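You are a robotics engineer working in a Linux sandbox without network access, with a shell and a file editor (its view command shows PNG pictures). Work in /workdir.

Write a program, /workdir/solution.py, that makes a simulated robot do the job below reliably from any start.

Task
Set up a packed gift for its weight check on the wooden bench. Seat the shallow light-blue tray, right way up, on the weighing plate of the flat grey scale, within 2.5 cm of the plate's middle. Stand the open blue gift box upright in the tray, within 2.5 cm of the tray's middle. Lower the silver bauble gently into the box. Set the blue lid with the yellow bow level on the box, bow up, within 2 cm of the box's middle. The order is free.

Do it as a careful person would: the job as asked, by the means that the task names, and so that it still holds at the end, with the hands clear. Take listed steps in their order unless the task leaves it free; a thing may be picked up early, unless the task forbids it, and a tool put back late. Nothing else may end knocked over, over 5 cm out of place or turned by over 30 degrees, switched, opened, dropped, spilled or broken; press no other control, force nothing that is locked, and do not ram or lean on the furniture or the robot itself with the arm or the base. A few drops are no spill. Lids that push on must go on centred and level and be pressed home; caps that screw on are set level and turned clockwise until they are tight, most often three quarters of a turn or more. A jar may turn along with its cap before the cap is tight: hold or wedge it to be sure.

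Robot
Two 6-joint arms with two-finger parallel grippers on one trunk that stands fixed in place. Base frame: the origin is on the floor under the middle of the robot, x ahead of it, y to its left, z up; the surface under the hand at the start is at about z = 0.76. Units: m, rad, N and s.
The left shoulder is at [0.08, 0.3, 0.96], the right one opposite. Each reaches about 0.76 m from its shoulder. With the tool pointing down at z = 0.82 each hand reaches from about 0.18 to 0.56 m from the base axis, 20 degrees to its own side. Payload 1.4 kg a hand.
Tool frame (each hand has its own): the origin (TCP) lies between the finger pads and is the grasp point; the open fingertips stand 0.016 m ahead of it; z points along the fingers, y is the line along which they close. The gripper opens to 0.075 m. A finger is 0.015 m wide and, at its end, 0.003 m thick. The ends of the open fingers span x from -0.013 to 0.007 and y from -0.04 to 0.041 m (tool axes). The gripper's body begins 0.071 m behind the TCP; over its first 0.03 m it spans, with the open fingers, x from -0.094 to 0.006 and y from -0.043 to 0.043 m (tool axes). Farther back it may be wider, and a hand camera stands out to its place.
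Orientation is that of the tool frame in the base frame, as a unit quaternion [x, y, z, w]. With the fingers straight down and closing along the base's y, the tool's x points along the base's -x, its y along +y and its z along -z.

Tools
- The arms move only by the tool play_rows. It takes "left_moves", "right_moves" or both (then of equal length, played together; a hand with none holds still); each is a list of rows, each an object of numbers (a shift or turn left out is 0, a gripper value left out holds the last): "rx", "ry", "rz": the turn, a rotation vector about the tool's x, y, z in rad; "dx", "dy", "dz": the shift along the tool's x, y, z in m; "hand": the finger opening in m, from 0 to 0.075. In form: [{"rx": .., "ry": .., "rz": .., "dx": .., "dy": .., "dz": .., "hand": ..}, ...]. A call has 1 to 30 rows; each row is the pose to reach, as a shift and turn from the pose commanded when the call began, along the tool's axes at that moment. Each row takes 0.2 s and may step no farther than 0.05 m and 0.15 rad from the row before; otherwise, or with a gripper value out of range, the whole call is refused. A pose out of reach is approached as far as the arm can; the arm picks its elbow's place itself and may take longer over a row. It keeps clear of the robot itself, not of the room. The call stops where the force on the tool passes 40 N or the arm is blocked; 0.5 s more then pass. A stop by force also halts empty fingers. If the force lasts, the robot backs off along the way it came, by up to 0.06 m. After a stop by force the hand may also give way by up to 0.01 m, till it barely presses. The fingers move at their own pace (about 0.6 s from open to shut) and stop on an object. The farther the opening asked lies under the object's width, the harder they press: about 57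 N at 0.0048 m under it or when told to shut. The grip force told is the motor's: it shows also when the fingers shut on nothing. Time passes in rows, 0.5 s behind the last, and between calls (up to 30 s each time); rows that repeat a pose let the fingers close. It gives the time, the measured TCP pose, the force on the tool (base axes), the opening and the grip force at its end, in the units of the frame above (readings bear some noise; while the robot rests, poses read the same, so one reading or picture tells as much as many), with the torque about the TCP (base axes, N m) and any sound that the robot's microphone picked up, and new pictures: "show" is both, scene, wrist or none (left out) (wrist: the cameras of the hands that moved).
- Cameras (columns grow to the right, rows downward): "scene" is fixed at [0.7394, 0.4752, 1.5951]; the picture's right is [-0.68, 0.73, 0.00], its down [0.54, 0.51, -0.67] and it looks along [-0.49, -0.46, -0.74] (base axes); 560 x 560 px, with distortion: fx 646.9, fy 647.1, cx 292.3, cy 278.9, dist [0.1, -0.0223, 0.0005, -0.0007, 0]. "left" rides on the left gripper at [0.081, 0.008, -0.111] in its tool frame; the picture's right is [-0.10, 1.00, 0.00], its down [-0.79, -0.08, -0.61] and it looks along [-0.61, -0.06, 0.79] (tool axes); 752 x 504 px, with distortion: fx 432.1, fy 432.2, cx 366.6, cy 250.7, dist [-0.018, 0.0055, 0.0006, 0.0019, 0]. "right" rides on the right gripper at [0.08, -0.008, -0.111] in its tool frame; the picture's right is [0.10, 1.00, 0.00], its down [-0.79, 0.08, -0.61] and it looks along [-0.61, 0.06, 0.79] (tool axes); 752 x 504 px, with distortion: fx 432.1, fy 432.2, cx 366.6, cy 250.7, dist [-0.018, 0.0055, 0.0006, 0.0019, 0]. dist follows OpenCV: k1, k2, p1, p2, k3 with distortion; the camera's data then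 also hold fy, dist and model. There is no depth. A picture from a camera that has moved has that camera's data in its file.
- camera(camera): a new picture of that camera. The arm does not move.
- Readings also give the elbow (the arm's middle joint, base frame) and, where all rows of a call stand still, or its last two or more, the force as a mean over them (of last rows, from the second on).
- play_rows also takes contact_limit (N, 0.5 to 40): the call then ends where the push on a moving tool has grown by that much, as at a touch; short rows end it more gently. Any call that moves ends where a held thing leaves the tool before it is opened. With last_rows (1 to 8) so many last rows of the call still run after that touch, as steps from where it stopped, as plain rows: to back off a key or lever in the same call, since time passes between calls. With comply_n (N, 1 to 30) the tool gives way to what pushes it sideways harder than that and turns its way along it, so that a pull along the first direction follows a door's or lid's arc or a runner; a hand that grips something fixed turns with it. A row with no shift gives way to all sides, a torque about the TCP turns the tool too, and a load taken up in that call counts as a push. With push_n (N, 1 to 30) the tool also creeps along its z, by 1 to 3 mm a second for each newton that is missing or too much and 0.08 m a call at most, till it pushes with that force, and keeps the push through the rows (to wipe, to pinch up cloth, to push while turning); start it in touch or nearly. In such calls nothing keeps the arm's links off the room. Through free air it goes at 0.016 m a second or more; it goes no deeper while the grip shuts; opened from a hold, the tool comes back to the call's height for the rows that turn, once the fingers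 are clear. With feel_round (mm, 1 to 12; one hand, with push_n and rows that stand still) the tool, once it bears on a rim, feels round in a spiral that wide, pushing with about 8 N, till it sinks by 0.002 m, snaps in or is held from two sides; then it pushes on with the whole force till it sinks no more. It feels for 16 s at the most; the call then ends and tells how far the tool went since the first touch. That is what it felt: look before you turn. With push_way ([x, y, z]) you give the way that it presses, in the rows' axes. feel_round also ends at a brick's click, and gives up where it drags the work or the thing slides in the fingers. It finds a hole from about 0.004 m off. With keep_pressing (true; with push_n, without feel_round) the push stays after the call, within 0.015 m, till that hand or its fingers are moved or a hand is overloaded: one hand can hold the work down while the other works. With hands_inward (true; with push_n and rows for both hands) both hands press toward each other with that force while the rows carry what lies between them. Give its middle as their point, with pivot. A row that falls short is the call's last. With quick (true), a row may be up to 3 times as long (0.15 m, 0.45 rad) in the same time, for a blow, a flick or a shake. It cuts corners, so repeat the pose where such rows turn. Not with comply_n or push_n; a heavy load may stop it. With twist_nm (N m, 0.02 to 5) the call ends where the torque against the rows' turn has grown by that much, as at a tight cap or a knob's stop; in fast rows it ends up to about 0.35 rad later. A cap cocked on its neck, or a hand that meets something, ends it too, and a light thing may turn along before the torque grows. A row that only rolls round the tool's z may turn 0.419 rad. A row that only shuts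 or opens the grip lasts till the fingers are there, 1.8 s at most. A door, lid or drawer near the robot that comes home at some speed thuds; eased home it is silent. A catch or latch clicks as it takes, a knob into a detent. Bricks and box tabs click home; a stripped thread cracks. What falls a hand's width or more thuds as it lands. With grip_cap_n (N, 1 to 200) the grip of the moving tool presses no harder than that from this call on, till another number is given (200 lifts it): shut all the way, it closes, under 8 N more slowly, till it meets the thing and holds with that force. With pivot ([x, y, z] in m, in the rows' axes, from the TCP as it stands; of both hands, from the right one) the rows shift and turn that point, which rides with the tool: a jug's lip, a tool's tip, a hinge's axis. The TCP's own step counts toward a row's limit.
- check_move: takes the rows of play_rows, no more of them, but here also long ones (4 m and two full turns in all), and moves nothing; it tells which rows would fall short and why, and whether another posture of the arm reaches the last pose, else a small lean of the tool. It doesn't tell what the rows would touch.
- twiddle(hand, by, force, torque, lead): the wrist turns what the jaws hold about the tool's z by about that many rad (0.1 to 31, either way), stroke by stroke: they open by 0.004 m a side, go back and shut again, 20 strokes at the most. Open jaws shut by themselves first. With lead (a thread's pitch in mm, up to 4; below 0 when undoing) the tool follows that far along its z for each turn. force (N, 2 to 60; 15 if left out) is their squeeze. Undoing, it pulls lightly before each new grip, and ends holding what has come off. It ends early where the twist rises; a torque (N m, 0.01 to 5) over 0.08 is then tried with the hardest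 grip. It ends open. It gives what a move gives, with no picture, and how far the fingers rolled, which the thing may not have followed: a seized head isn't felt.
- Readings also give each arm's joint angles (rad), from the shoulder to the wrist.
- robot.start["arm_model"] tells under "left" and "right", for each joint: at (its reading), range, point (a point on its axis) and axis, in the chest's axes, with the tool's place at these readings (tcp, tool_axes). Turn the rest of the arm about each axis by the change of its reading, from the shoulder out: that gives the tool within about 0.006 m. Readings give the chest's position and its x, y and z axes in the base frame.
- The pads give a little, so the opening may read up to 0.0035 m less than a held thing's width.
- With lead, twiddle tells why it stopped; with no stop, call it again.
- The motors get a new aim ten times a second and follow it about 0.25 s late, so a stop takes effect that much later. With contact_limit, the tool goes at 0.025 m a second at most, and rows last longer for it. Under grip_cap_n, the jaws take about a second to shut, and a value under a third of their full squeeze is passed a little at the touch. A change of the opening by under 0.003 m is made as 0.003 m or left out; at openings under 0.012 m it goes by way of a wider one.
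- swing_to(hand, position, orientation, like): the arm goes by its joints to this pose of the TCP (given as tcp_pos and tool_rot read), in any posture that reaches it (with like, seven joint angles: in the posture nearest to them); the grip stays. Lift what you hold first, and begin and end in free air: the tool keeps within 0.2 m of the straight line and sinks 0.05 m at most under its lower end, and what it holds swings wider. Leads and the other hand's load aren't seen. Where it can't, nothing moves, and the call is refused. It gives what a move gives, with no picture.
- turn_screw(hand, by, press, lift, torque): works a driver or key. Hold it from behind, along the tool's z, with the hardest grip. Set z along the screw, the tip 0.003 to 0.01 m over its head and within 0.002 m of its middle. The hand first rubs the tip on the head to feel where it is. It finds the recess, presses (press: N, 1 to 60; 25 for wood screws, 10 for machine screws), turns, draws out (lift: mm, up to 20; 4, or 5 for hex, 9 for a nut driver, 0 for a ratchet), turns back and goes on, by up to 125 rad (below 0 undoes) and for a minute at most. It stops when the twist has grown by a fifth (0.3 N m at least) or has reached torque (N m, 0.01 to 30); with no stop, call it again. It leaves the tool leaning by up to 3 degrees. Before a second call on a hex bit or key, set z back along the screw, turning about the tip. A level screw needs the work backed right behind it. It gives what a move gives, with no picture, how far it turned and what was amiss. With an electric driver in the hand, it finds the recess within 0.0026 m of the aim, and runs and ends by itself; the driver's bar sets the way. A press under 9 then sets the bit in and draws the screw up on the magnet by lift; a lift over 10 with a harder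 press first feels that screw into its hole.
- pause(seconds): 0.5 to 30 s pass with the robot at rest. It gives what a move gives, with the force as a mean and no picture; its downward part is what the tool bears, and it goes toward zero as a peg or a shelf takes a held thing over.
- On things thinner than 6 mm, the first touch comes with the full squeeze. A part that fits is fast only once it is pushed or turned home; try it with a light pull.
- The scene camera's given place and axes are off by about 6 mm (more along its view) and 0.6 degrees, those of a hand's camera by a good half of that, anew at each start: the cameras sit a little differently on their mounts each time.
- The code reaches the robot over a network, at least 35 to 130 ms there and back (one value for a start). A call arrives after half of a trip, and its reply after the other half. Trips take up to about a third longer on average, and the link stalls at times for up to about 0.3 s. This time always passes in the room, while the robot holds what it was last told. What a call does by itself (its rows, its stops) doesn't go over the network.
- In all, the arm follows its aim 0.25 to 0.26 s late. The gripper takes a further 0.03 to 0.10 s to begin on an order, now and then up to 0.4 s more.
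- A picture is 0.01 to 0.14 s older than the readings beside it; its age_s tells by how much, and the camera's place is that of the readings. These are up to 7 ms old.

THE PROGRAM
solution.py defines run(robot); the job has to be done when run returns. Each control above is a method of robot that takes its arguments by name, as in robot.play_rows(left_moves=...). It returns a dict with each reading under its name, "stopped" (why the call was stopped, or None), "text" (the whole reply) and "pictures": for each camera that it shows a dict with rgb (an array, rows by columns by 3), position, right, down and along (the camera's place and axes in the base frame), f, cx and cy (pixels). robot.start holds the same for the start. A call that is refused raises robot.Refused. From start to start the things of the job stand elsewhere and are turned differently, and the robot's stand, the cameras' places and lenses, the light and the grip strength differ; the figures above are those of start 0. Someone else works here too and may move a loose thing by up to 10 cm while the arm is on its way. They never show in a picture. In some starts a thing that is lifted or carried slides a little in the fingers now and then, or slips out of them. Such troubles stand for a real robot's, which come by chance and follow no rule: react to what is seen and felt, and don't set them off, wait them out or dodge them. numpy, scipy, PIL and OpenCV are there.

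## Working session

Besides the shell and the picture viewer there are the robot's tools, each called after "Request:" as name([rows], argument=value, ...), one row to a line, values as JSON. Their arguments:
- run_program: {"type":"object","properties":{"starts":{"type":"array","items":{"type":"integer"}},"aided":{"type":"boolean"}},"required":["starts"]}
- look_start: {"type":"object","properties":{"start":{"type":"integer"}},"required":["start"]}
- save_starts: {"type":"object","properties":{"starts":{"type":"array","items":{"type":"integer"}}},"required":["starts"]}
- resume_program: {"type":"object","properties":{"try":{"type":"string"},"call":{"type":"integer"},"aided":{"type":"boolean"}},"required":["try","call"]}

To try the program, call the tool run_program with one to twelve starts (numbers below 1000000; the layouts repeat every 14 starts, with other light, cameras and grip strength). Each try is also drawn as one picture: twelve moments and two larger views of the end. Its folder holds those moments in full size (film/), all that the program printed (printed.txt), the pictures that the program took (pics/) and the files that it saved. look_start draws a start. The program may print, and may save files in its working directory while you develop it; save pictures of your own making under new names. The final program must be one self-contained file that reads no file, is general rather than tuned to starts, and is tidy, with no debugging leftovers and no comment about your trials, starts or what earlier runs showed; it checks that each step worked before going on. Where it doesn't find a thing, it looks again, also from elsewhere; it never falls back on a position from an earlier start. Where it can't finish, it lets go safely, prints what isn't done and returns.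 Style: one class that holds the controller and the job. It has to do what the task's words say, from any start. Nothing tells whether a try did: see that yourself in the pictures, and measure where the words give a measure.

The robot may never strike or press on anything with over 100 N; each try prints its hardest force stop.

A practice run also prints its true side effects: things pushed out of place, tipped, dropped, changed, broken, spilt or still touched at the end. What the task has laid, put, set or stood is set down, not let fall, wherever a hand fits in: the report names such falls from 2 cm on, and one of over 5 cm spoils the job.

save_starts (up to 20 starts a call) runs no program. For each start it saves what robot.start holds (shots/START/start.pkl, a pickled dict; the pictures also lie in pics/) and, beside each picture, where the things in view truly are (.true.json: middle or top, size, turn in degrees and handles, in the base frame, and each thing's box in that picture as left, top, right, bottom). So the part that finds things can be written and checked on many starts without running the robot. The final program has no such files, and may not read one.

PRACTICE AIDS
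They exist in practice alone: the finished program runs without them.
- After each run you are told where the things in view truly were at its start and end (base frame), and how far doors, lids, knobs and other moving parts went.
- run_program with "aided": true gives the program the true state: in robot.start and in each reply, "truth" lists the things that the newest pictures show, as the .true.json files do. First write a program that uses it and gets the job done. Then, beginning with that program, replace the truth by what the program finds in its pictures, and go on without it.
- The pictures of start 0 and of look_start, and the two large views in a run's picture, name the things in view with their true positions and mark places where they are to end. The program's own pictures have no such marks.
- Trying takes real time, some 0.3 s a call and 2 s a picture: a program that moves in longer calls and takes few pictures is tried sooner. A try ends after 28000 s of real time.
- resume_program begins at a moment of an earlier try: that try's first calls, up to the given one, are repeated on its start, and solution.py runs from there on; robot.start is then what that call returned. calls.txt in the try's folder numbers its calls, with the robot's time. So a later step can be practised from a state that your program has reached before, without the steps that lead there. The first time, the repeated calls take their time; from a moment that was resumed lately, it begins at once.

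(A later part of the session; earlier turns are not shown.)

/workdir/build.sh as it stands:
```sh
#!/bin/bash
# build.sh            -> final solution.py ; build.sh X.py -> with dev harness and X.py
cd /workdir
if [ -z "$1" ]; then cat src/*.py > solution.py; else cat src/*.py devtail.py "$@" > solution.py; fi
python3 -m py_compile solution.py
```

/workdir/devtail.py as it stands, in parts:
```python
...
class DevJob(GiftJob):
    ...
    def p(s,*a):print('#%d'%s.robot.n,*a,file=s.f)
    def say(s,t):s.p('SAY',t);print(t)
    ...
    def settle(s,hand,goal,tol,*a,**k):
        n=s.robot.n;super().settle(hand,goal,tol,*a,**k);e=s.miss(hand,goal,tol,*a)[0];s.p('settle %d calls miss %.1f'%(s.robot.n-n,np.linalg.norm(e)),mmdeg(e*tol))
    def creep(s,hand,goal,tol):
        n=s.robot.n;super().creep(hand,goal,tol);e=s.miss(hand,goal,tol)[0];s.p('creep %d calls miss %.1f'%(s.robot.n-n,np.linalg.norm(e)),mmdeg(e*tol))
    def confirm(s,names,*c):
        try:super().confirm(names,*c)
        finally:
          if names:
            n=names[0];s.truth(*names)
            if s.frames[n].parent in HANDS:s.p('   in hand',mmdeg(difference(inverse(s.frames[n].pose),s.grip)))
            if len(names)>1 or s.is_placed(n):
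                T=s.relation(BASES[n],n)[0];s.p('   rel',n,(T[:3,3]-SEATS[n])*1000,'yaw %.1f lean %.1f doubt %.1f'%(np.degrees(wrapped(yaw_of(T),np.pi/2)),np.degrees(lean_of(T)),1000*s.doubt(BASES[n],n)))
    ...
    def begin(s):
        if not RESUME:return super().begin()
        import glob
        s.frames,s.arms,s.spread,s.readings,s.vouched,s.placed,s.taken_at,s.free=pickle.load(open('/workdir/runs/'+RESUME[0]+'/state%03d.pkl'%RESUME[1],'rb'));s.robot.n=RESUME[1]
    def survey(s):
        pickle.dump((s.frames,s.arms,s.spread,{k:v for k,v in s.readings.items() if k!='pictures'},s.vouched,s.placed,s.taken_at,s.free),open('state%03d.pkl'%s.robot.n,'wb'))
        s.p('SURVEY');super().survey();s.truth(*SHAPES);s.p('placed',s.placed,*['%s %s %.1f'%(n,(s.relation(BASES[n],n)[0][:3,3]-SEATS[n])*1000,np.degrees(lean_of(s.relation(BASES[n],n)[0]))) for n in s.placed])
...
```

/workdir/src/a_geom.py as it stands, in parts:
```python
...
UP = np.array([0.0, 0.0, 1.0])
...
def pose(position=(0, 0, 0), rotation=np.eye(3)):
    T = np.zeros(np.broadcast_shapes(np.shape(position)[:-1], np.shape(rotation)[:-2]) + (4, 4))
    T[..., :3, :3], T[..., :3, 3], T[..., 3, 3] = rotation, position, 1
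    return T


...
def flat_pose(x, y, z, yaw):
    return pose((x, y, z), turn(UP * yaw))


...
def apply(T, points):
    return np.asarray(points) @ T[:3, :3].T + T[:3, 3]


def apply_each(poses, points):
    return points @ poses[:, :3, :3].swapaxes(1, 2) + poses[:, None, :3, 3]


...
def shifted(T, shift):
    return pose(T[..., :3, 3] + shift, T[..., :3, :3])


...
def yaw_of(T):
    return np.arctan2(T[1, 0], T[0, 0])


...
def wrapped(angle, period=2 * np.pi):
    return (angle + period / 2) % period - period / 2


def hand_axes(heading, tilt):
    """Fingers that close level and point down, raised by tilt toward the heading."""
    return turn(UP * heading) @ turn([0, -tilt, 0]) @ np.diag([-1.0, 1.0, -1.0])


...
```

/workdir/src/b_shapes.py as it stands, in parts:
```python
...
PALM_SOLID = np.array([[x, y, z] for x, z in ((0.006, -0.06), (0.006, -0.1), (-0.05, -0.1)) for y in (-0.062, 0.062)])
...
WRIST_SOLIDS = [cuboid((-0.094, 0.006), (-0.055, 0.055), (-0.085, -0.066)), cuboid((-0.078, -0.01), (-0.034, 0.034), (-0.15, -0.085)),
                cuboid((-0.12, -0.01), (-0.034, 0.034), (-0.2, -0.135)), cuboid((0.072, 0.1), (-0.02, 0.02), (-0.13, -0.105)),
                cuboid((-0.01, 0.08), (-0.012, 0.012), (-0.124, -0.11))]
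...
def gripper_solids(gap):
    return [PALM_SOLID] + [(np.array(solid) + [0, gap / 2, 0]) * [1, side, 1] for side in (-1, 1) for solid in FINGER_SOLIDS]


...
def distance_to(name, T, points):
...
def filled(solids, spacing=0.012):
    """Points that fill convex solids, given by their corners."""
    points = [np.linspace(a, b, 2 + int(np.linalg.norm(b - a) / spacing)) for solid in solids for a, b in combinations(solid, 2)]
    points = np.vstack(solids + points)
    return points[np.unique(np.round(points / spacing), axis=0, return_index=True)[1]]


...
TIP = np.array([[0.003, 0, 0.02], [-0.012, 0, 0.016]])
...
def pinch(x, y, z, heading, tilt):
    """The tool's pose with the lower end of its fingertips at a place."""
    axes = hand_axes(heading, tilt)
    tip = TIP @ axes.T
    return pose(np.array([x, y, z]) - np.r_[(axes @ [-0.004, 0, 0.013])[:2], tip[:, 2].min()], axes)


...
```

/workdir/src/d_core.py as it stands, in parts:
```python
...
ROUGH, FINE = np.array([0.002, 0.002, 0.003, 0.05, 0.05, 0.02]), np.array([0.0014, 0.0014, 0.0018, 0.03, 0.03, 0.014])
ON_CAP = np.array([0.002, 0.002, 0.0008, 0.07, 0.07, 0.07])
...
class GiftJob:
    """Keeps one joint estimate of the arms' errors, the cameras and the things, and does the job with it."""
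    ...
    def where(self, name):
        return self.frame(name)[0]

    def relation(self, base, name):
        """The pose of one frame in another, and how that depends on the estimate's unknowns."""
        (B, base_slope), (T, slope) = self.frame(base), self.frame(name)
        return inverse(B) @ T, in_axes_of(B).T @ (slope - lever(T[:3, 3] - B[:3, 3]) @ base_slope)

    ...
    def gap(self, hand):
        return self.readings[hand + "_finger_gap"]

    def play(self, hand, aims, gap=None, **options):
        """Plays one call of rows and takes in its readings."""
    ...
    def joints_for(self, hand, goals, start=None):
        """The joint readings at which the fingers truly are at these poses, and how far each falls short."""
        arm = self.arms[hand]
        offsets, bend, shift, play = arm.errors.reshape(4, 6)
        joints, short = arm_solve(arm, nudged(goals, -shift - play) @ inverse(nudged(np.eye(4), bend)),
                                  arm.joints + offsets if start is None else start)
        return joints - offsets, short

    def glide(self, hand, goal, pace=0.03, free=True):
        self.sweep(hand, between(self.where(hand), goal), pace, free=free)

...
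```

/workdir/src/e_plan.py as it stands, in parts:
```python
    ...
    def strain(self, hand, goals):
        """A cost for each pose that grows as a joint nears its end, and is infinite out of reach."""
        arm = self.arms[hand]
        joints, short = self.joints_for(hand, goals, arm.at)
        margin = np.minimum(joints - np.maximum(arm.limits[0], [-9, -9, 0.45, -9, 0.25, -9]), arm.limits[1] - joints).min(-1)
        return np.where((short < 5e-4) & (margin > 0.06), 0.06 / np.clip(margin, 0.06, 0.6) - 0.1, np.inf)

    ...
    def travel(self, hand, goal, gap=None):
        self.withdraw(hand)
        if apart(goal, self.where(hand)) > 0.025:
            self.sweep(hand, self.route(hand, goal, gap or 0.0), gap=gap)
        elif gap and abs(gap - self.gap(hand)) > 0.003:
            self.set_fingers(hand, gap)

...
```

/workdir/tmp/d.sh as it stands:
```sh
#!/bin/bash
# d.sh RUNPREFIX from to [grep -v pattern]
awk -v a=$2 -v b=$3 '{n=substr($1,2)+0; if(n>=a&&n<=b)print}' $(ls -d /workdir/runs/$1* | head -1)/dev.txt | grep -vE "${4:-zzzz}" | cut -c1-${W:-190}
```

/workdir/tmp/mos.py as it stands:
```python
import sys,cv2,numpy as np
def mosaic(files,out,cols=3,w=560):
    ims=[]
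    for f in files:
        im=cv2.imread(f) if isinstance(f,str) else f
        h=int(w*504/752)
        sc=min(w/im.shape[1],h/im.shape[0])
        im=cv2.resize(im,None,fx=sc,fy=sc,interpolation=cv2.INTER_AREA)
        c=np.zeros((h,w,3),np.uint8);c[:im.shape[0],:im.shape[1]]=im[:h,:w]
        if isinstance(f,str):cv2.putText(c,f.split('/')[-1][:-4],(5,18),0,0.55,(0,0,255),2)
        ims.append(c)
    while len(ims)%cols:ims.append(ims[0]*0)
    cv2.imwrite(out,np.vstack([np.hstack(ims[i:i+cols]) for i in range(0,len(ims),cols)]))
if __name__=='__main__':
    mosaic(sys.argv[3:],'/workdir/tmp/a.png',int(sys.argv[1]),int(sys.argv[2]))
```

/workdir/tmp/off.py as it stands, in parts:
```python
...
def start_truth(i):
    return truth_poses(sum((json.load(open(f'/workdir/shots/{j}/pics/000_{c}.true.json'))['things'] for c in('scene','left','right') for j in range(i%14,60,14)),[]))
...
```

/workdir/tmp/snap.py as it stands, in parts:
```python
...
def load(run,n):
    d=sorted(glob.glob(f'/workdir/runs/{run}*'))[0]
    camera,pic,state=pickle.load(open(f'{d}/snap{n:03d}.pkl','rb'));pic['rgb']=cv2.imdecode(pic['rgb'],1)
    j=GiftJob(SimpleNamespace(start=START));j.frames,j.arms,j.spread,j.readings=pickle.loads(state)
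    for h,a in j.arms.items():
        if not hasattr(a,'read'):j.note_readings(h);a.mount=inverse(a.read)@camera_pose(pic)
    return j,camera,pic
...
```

View /workdir/tmp/a.png

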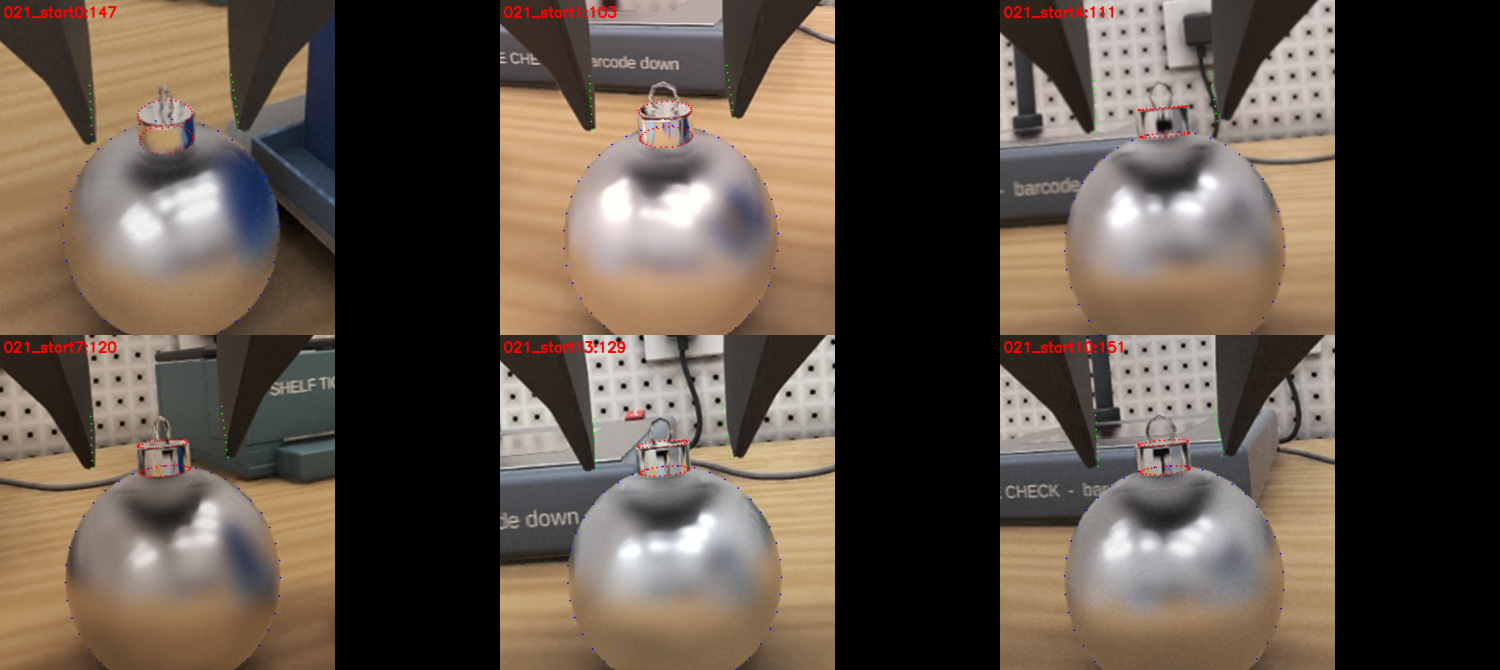

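```bash
cd /workdir; python3 - <<'EOF'
import sys
sys.argv=['x']
exec(open('/workdir/tmp/off.py').read())
for i in range(14):
    T=start_truth(i);print(i,*['%s %s'%(n,(T[n][:2,3]*1000).round().astype(int)) for n in ('scale','bauble','box','lid','tray') if n in T], 'b-s',((T['bauble']-T['scale'])[:2,3]*1000).round())
EOF
```

```text
0 scale [540  30] bauble [589 160] box [ 377 -181] lid [291  76] tray [324 339] b-s [ 49. 130.]
1 scale [590  30] bauble [612 198] box [ 388 -212] lid [358  83] tray [428 383] b-s [ 22. 168.]
2 scale [540 -20] bauble [571 139] box [ 400 -258] lid [282 -24] tray [391 268] b-s [ 31. 159.]
3 scale [590 -20] bauble [630 174] box [ 453 -264] lid [380 -12] tray [329 240] b-s [ 40. 194.]
4 scale [640 -20] bauble [711 164] box [ 556 -221] lid [421  87] tray [504 295] b-s [ 71. 184.]
5 scale [640  30] bauble [661 183] box [ 511 -213] lid [418  32] tray [377 213] b-s [ 21. 153.]
6 scale [590  30] bauble [527 162] box [ 443 -262] lid [367 -65] tray [348 265] b-s [-63. 132.]
7 scale [590  30] bauble [696 167] box [ 537 -223] lid [351  30] tray [363 233] b-s [106. 137.]
8 scale [540  30] bauble [611 193] box [ 455 -180] lid [279  29] tray [320 302] b-s [ 71. 163.]
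9 scale [640  30] bauble [700 204] box [ 466 -253] lid [389  -4] tray [472 357] b-s [ 60. 174.]
10 scale [640 -20] bauble [709 174] box [ 546 -282] lid [406 -44] tray [436 245] b-s [ 69. 194.]
11 scale [540 -20] bauble [598 136] box [ 612 -202] lid [310 -51] tray [272 182] b-s [ 58. 156.]
12 scale [540 -20] bauble [612 155] box [ 468 -207] lid [ 293 -100] tray [308 210] b-s [ 72. 175.]
13 scale [590  30] bauble [709 199] box [ 484 -208] lid [371  34] tray [351 275] b-s [119. 169.]
```

```bash
cd /workdir; cat > tmp/t25.py <<'EOF'
exec(open('/workdir/tmp/off.py').read())
PALM_SOLID[:,1]=np.sign(PALM_SOLID[:,1])*0.044;WRIST_SOLIDS[0][:,1]=np.sign(WRIST_SOLIDS[0][:,1])*0.044
PALM_SOLID[:,2]=np.minimum(PALM_SOLID[:,2],-0.066)
s=pickle.load(open('/workdir/shots/0/start.pkl','rb'));j=GiftJob(SimpleNamespace(start=s));pts=np.vstack([filled(gripper_solids(0.06)[1:],0.004),filled([PALM_SOLID]+WRIST_SOLIDS,0.006)])
for seat in ((-0.005,0,0.008),(-0.003,0,0.012)):
  for bx,by in ((0.553,0.03),(0.553,-0.02),(0.603,0.03),(0.603,-0.02),(0.653,0.03),(0.653,-0.02),(0.638,0.03),(0.638,-0.02),(0.638,-0.01)):
    B=flat_pose(bx,by,0.78,0);out=''
    for lim in (0.15,0.4,9):
      best=None
      for lift in np.arange(0,0.05,0.002):
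        C=[(t,h,dx,dy) for t in range(21,62,2) for h in (0,-3,-6) for dx in np.arange(-0.02,0.027,0.003) for dy in (0,-0.002,-0.004)]
        T=np.array([pose((bx+dx,by+dy,0.814+lift),hand_axes(np.radians(h),np.radians(t)))@pose(-np.array(seat)) for t,h,dx,dy in C])
        st=j.strain('left',T);ok=np.flatnonzero(st<lim)
        if not len(ok):continue
        cl=distance_to('box',B,apply_each(T[ok],pts)).min(1)
        if cl.max()>0.005:
            k=ok[cl.argmax()];best='lift %2.0f t%d h%d dx%.0f st%.2f el%.2f cl%.0f'%(lift*1000,C[k][0],C[k][1],C[k][2]*1000,st[k],j.joints_for('left',T[k],j.arms['left'].at)[0][2],cl.max()*1000);break
      out+=' | %s'%best
      if best and lift==0:break
    print(seat,bx,by,out,flush=True)
EOF
timeout 560 python3 tmp/t25.py
```

```text
(-0.005, 0, 0.008) 0.553 0.03  | lift  0 t31 h0 dx-2 st0.00 el1.12 cl7
(-0.005, 0, 0.008) 0.553 -0.02  | lift  0 t31 h0 dx-2 st0.07 el0.81 cl7
(-0.005, 0, 0.008) 0.603 0.03  | lift  0 t41 h0 dx19 st0.03 el0.90 cl7
(-0.005, 0, 0.008) 0.603 -0.02  | lift  4 t45 h-3 dx22 st0.14 el0.70 cl6 | lift  0 t45 h0 dx25 st0.25 el0.62 cl6
(-0.005, 0, 0.008) 0.653 0.03  | lift 14 t51 h0 dx25 st0.15 el0.69 cl6 | lift 10 t49 h-3 dx25 st0.26 el0.62 cl5 | lift 10 t49 h0 dx25 st0.43 el0.56 cl6
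(-0.005, 0, 0.008) 0.653 -0.02  | lift 30 t59 h-3 dx25 st0.15 el0.69 cl5 | lift 28 t57 h-3 dx25 st0.37 el0.58 cl6 | lift 28 t57 h-3 dx25 st0.50 el0.55 cl6
(-0.005, 0, 0.008) 0.638 0.03  | lift  4 t47 h0 dx25 st0.14 el0.70 cl5 | lift  0 t45 h0 dx25 st0.40 el0.57 cl6
(-0.005, 0, 0.008) 0.638 -0.02  | lift 24 t55 h-3 dx25 st0.14 el0.70 cl6 | lift 20 t53 h-3 dx25 st0.33 el0.59 cl6 | lift 18 t53 h0 dx25 st0.74 el0.52 cl5
(-0.005, 0, 0.008) 0.638 -0.01  | lift 20 t53 h-3 dx25 st0.14 el0.70 cl6 | lift 16 t51 h-3 dx25 st0.37 el0.58 cl6 | lift 14 t51 h0 dx25 st0.86 el0.51 cl6
(-0.003, 0, 0.012) 0.553 0.03  | lift  0 t31 h0 dx-5 st0.00 el1.14 cl7
(-0.003, 0, 0.012) 0.553 -0.02  | lift  0 t31 h0 dx-5 st0.06 el0.83 cl7
(-0.003, 0, 0.012) 0.603 0.03  | lift  0 t41 h0 dx16 st0.02 el0.93 cl7
(-0.003, 0, 0.012) 0.603 -0.02  | lift  2 t47 h0 dx25 st0.10 el0.75 cl6 | lift  0 t43 h0 dx19 st0.34 el0.59 cl7
(-0.003, 0, 0.012) 0.653 0.03  | lift 12 t51 h0 dx25 st0.13 el0.71 cl6 | lift  6 t49 h0 dx25 st0.31 el0.60 cl5 | lift  6 t47 h-3 dx22 st0.52 el0.55 cl5
(-0.003, 0, 0.012) 0.653 -0.02  | lift 30 t59 h0 dx22 st0.14 el0.70 cl6 | lift 24 t57 h-3 dx25 st0.26 el0.62 cl5 | lift 24 t57 h0 dx25 st0.53 el0.54 cl6
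(-0.003, 0, 0.012) 0.638 0.03  | lift  2 t47 h0 dx25 st0.12 el0.72 cl6 | lift  0 t45 h0 dx25 st0.34 el0.59 cl7
(-0.003, 0, 0.012) 0.638 -0.02  | lift 20 t55 h-3 dx25 st0.11 el0.73 cl5 | lift 18 t53 h-3 dx25 st0.31 el0.60 cl6 | lift 14 t51 h-3 dx22 st0.60 el0.54 cl5
(-0.003, 0, 0.012) 0.638 -0.01  | lift 18 t53 h-3 dx25 st0.14 el0.70 cl6 | lift 12 t49 h-3 dx19 st0.39 el0.57 cl5 | lift 12 t51 h0 dx25 st0.52 el0.55 cl6
```

```bash
cd /workdir; python3 - <<'EOF'
import pickle,numpy as np
np.set_printoptions(precision=1,suppress=True)
for run,a,b in (('021_start0',140,149),('021_start1',98,106),('021_start7',117,123)):
    L=pickle.load(open(f'runs/{run}/log.pkl','rb'));print(run)
    for i in range(a-1,b):
        n,k,o=L[i]
        if n=='play_rows':print(i+1,np.array(o['left_tcp_pos'])*1000,o['left_finger_gap'],o['left_grip_force'],o['left_force'],o['time_s'],o.get('sound',''))
print(L[121][2]['text'][:600])
EOF
```

```text
021_start0
140 [582.2 162.4 846.3] 0.0363 0.0 [-1.9, 0.4, 1.8] 290.6 
141 [582.9 163.7 844. ] 0.0357 0.1 [-1.3, 1.1, 1.5] 293.8 
142 [581.4 161.8 840.1] 0.0357 0.0 [-7.3, 2.1, -0.5] 296.2 
143 [580.5 162.5 840.4] 0.0353 0.0 [-2.2, -0.5, 0.5] 299.0 
144 [581.2 162.2 841.5] 0.036 0.0 [-2.0, 0.3, 1.1] 301.0 
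145 [581.2 162.  841.5] 0.0381 0.0 [-2.8, 0.7, 0.0] 303.2 
148 [581.4 161.9 841.6] 0.0 28.4 [-2.2, 0.0, 0.5] 308.9 
149 [581.4 161.9 841.5] 0.0 28.4 [-2.0, 0.6, 1.1] 310.7 
021_start1
98 [606.2 190.2 858. ] 0.0361 0.0 [-0.9, -0.3, 2.4] 223.4 
99 [605.6 190.5 855.4] 0.0352 0.1 [-2.7, 0.9, 0.8] 226.5 
100 [604.1 191.7 850.1] 0.0355 0.1 [-4.0, 1.8, 1.9] 228.8 
101 [604.1 191.8 850. ] 0.0385 0.1 [-1.5, 0.4, 0.5] 230.9 
104 [604.1 192.1 849.8] 0.0138 7.4 [-2.3, -0.6, 1.8] 236.7 
105 [604.2 192.2 849.7] 0.0135 16.0 [-2.4, 0.1, 1.5] 238.5 
106 [602.5 191.1 853.2] 0.0 2.8 [-0.4, -0.1, -0.2] 240.4 
021_start7
117 [691.8 169.8 827.1] 0.0374 0.0 [7.6, -0.8, 0.9] 241.9 
118 [692.1 169.6 826.8] 0.0384 0.0 [-3.4, 1.0, 1.4] 244.1 
121 [692.2 169.5 826.8] 0.0141 6.8 [-3.8, 1.3, 0.5] 249.4 
122 [692.1 169.5 826.8] 0.0137 14.9 [-3.0, 1.1, 1.0] 251.2 
123 [690.6 169.9 843.6] 0.0137 15.4 [-2.8, 0.6, -3.7] 253.5 
time_s: 251.2
left_tcp_pos: [0.6921, 0.1695, 0.8268]
left_tool_rot: [0.161, 0.91, -0.047, 0.38]
left_force: [-3.0, 1.1, 1.0]
left_mean force: [-2.16, 0.69, 0.53]
left_wrist_torque: [-0.03, -0.01, 0.01]
left_finger_gap: 0.0137
left_grip_force: 14.9
left_joint angles: [0.192, 1.129, 0.0, 0.859, 0.37, 1.494, -0.127]
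left_elbow: [0.3142, 0.2509, 1.0729]
right_tcp_pos: [0.2782, -0.266, 0.9856]
right_tool_rot: [-0.15, 0.975, 0.012, 0.164]
right_force: [-0.2, 1.5, -0.5]
right_mean force: [-0.05, 0.54, -0.52]
right_wrist_torque: [-0.01, -0.06, -0.01]
right_finger_gap: 0.0745
right_grip_force: 0.1
righ
```

```bash
cd /workdir; cat > tmp/x_rim.py <<'EOF'
class Exp(DevJob):
    def run(s):
        s.begin();s.survey();hand='right';name='box';arm=s.arms[hand]
        for tilt in (29,13,45,57,21,37):
            def goal(r):
                B=s.where(name);yaw=wrapped(yaw_of(B),np.pi/2);B=flat_pose(*B[:3,3],yaw)
                return B@pinch(0,0.0635,0.0972+r,0,np.radians(tilt))
            for k in range(3):
                try:s.travel(hand,goal(0.04),0.02);s.confirm([name],'scene',hand);s.settle(hand,goal(0.02),ROUGH);s.confirm([name],'scene',hand);break
                except Trouble as e:s.say(str(e));s.survey()
            s.settle(hand,goal(0.008),FINE);s.confirm([name],hand)
            s.creep(hand,goal(0.002),ON_CAP);s.confirm([name],hand);out=[];hits=0
            for k in range(14):
                s.play(hand,np.tile(arm.aim,(5,1,1)),0.0,grip_cap_n=10)
                z=apply(s.relation(name,hand)[0],TIP)[:,2].min()-0.0972;g=s.gap(hand);out.append('%.1f:%.1f'%(z*1000,g*1000));hits+=g>0.001
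                s.play(hand,np.tile(shifted(arm.aim,-UP*0.001),(2,1,1)),0.016)
                if hits>1:break
            s.confirm([name],hand);z=apply(s.relation(name,hand)[0],TIP)[:,2].min()-0.0972
            s.p('X',tilt,*out,'after look %.1f'%(z*1000));s.glide(hand,goal(0.04))
def run(robot):
    j=Exp(robot)
    try:j.run()
    except Exception:
        import traceback;print(traceback.format_exc()[-600:])
EOF
./build.sh tmp/x_rim.py
```

```text
(no output)
```

Request:
run_program(starts=[2], aided=true)

```text
start 2: the program ran to its end; ended at 353 s after 203 calls; force stops 0; side effects: none; picture: runs/022_start2/film.png
truly, at the start (base frame, m): weighing tray middle [0.391, 0.268, 0.766], turned -90.0 degrees; parcel scale pan top [0.558, -0.02, 0.778], turned -90.0 degrees; gift box middle [0.4, -0.258, 0.808], turned 16.0 degrees; weighing tray floor top [0.391, 0.268, 0.762], turned -90.0 degrees; round bauble middle [0.571, 0.139, 0.797], turned -27.0 degrees; gift box top [0.4, -0.258, 0.764], turned 16.0 degrees; box lid middle [0.282, -0.024, 0.786], turned 79.0 degrees; stock card middle [0.525, -0.45, 0.76], turned -87.0 degrees; parcel scale tare button middle [0.454, -0.075, 0.779], slid to -0.0 (shut 0.0, open 0.002); ink pad middle [0.65, -0.38, 0.768], turned -90.0 degrees; tall glitter penguin middle [0.582, 0.351, 0.942], turned -98.0 degrees; parcel scale middle [0.54, -0.02, 0.769], turned -90.0 degrees
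truly, at the end (base frame, m): weighing tray middle [0.391, 0.268, 0.766], turned -90.0 degrees; parcel scale pan top [0.558, -0.02, 0.778], turned -90.0 degrees; gift box middle [0.395, -0.244, 0.809], turned 15.0 degrees; weighing tray floor top [0.391, 0.268, 0.762], turned -90.0 degrees; round bauble middle [0.571, 0.139, 0.797], turned -27.0 degrees; gift box top [0.395, -0.244, 0.764], turned 15.0 degrees; box lid middle [0.282, -0.024, 0.786], turned 79.0 degrees; parcel scale tare button middle [0.454, -0.075, 0.779], slid to -0.0 (shut 0.0, open 0.002); parcel scale middle [0.54, -0.02, 0.769], turned -90.0 degrees; tall glitter penguin middle [0.582, 0.351, 0.942], turned -98.0 degrees; stock card middle [0.525, -0.45, 0.76], turned -87.0 degrees; ink pad middle [0.65, -0.38, 0.768], turned -90.0 degrees
truly, parts that move: parcel scale tare button slides from 0 (shut) to 2 (open) mm: -0 at the start, -0 to -0 on the way, -0 at the end; top right bench drawer slides from 0 (shut) to 420 (open) mm: 0 at the start, 0 to 0 on the way, 0 at the end; turntable switch turns from 9 (shut) to -9 (open) degrees: 9 at the start, 9 to 9 on the way, 9 at the end
```

```bash
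cd /workdir; grep " X " runs/022_start2/dev.txt
```

```text
#32 X 29 1.6:0.0 1.4:0.0 0.3:0.0 -1.4:0.0 -2.2:2.4 -2.5:2.4 after look -2.6
#69 X 13 2.0:0.3 1.8:0.0 1.8:0.0 0.7:0.0 0.0:0.0 -0.9:0.0 -2.2:0.0 -3.0:0.0 -4.4:2.4 -4.8:2.4 after look -4.5
#100 X 45 1.9:0.3 2.0:0.0 2.1:0.0 1.0:0.0 -0.4:0.0 -0.7:0.0 -2.0:2.4 -3.1:2.4 after look -3.5
#142 X 57 1.5:0.0 0.1:0.0 -0.4:0.0 -0.9:0.0 -1.6:0.0 -3.7:0.0 -4.2:0.0 -4.7:0.0 -6.5:0.0 -6.9:0.0 -7.6:0.0 -9.0:0.0 -8.9:0.0 -10.5:0.0 after look -9.8
#174 X 21 2.8:0.0 1.8:0.0 1.6:0.0 1.2:0.0 -0.1:0.0 -0.4:0.0 -0.9:0.0 -2.4:2.4 -2.7:2.4 after look -2.4
#202 X 37 2.1:0.0 1.6:0.0 1.2:0.0 0.2:0.0 -0.4:0.0 -1.6:2.4 -3.1:2.4 after look -3.5
```

```bash
cd /workdir; W=170 tmp/d.sh 022_start2 100 143 "look scene" | cut -c1-170; python3 - <<'EOF'
import pickle,numpy as np
np.set_printoptions(precision=1,suppress=True)
L=pickle.load(open('runs/022_start2/log.pkl','rb'))
for i in range(108,141,3):
    n,k,o=L[i]
    if n=='play_rows':print(i+1,np.array(o['right_tcp_pos'])*1000,o['right_finger_gap'],o['right_force'])
EOF
python3 tmp/snap.py 022_start2 113 142 box -n
```

```text
#100 look right pic 26  (lid:18/0/1.00/0.80) box:59/0/1.00/0.96/s1 scale:147/0/1.00/0.90/s0 bauble:42/0/0.86/0.73/s0
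#100    truth box [0.4, -0.259, 0.809] [0.76, 0.857] 17.0 0 est [ 405.4 -255.8  759.9] yaw 16.7 lean 0.1
#100 X 45 1.9:0.3 2.0:0.0 2.1:0.0 1.0:0.0 -0.4:0.0 -0.7:0.0 -2.0:2.4 -3.1:2.4 after look -3.5
#101 glide right 44 to [ 376. -198.  913.] top 913 err [ 0.2 -0.1  1.4  0.2 -0.2  0. ] F [0.1, 0.2, -2.1] gap 0.0157
#102 fingers right 0.02 {} -> 0.0196 0.1 
#104 look right pic 28  scale:152/0/0.98/0.93/s1 bauble:43/0/0.90/0.75/s0
#104    truth box [0.4, -0.259, 0.809] [0.76, 0.857] 17.0 0 est [ 405.3 -255.7  759.9] yaw 16.8 lean 0.0
#105 glide right 33 to [ 374. -199.  891.] top 916 err [-0.9 -0.5 -2.5 -0.1  0.4 -0.1] F [0.4, 0.5, 0.7] gap 0.0196
#105 settle 1 calls miss 1.0 [ 0.9  0.5  2.5  0.1 -0.4  0.1]
#107 look right pic 30  box:52/0/1.00/0.80/s0 scale:150/0/1.00/0.93/s0 bauble:46/0/0.94/0.42/s0
#107    truth box [0.4, -0.259, 0.809] [0.76, 0.857] 17.0 0 est [ 405.6 -255.5  759.9] yaw 16.8 lean 0.0
#108 glide right 11 to [ 375. -198.  879.] top 890 err [-0.1  0.4  1.2  0.2 -0.   0.1] F [-0.2, 1.1, 2.2] gap 0.0196
#108 settle 1 calls miss 0.7 [ 0.1 -0.4 -1.2 -0.2  0.  -0.1]
#109 look right pic 31  box:57/0/1.00/0.91/s0 scale:147/0/0.99/0.93/s1 bauble:42/1/0.86/0.67/s1
#109    truth box [0.4, -0.259, 0.809] [0.76, 0.857] 17.0 0 est [ 405.6 -255.5  759.9] yaw 16.8 lean 0.0
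#112 creep 3 calls miss 0.5 [ 0.2 -0.3  0.3 -0.2 -0.5 -0.2]
#113 look right pic 32  (lid:8/0/1.00/0.70) box:61/0/1.00/0.90/s0 scale:145/0/0.99/0.92/s0 bauble:41/1/0.84/0.67/s2
#113    truth box [0.4, -0.259, 0.809] [0.76, 0.857] 17.0 0 est [ 405.6 -255.5  759.9] yaw 16.8 lean 0.1
#142 look right pic 33  (lid:14/0/1.00/0.40) scale:113/0/0.78/0.45/s0 bauble:39/0/0.89/0.65/s1
#142 seek_near box True
#142    truth box [0.395, -0.244, 0.809] [0.76, 0.857] 15.0 0 est [ 398.7 -245.6  760.9] yaw 12.0 lean 3.0
#142 X 57 1.5:0.0 0.1:0.0 -0.4:0.0 -0.9:0.0 -1.6:0.0 -3.7:0.0 -4.2:0.0 -4.7:0.0 -6.5:0.0 -6.9:0.0 -7.6:0.0 -9.0:0.0 -8.9:0.0 -10.5:0.0 after look -9.8
#143 glide right 53 to [ 373. -186.  911.] top 911 err [ 1.1 -0.4  0.6 -0.  -0.3  0.2] F [0.5, -1.2, -2.5] gap 0.0161
113 right  box:61/0/1.00/0.17/0.90
142 right Traceback (most recent call last):
  File "<stdin>", line 3, in <module>
FileNotFoundError: [Errno 2] No such file or directory: 'runs/022_start2/log.pkl'
```

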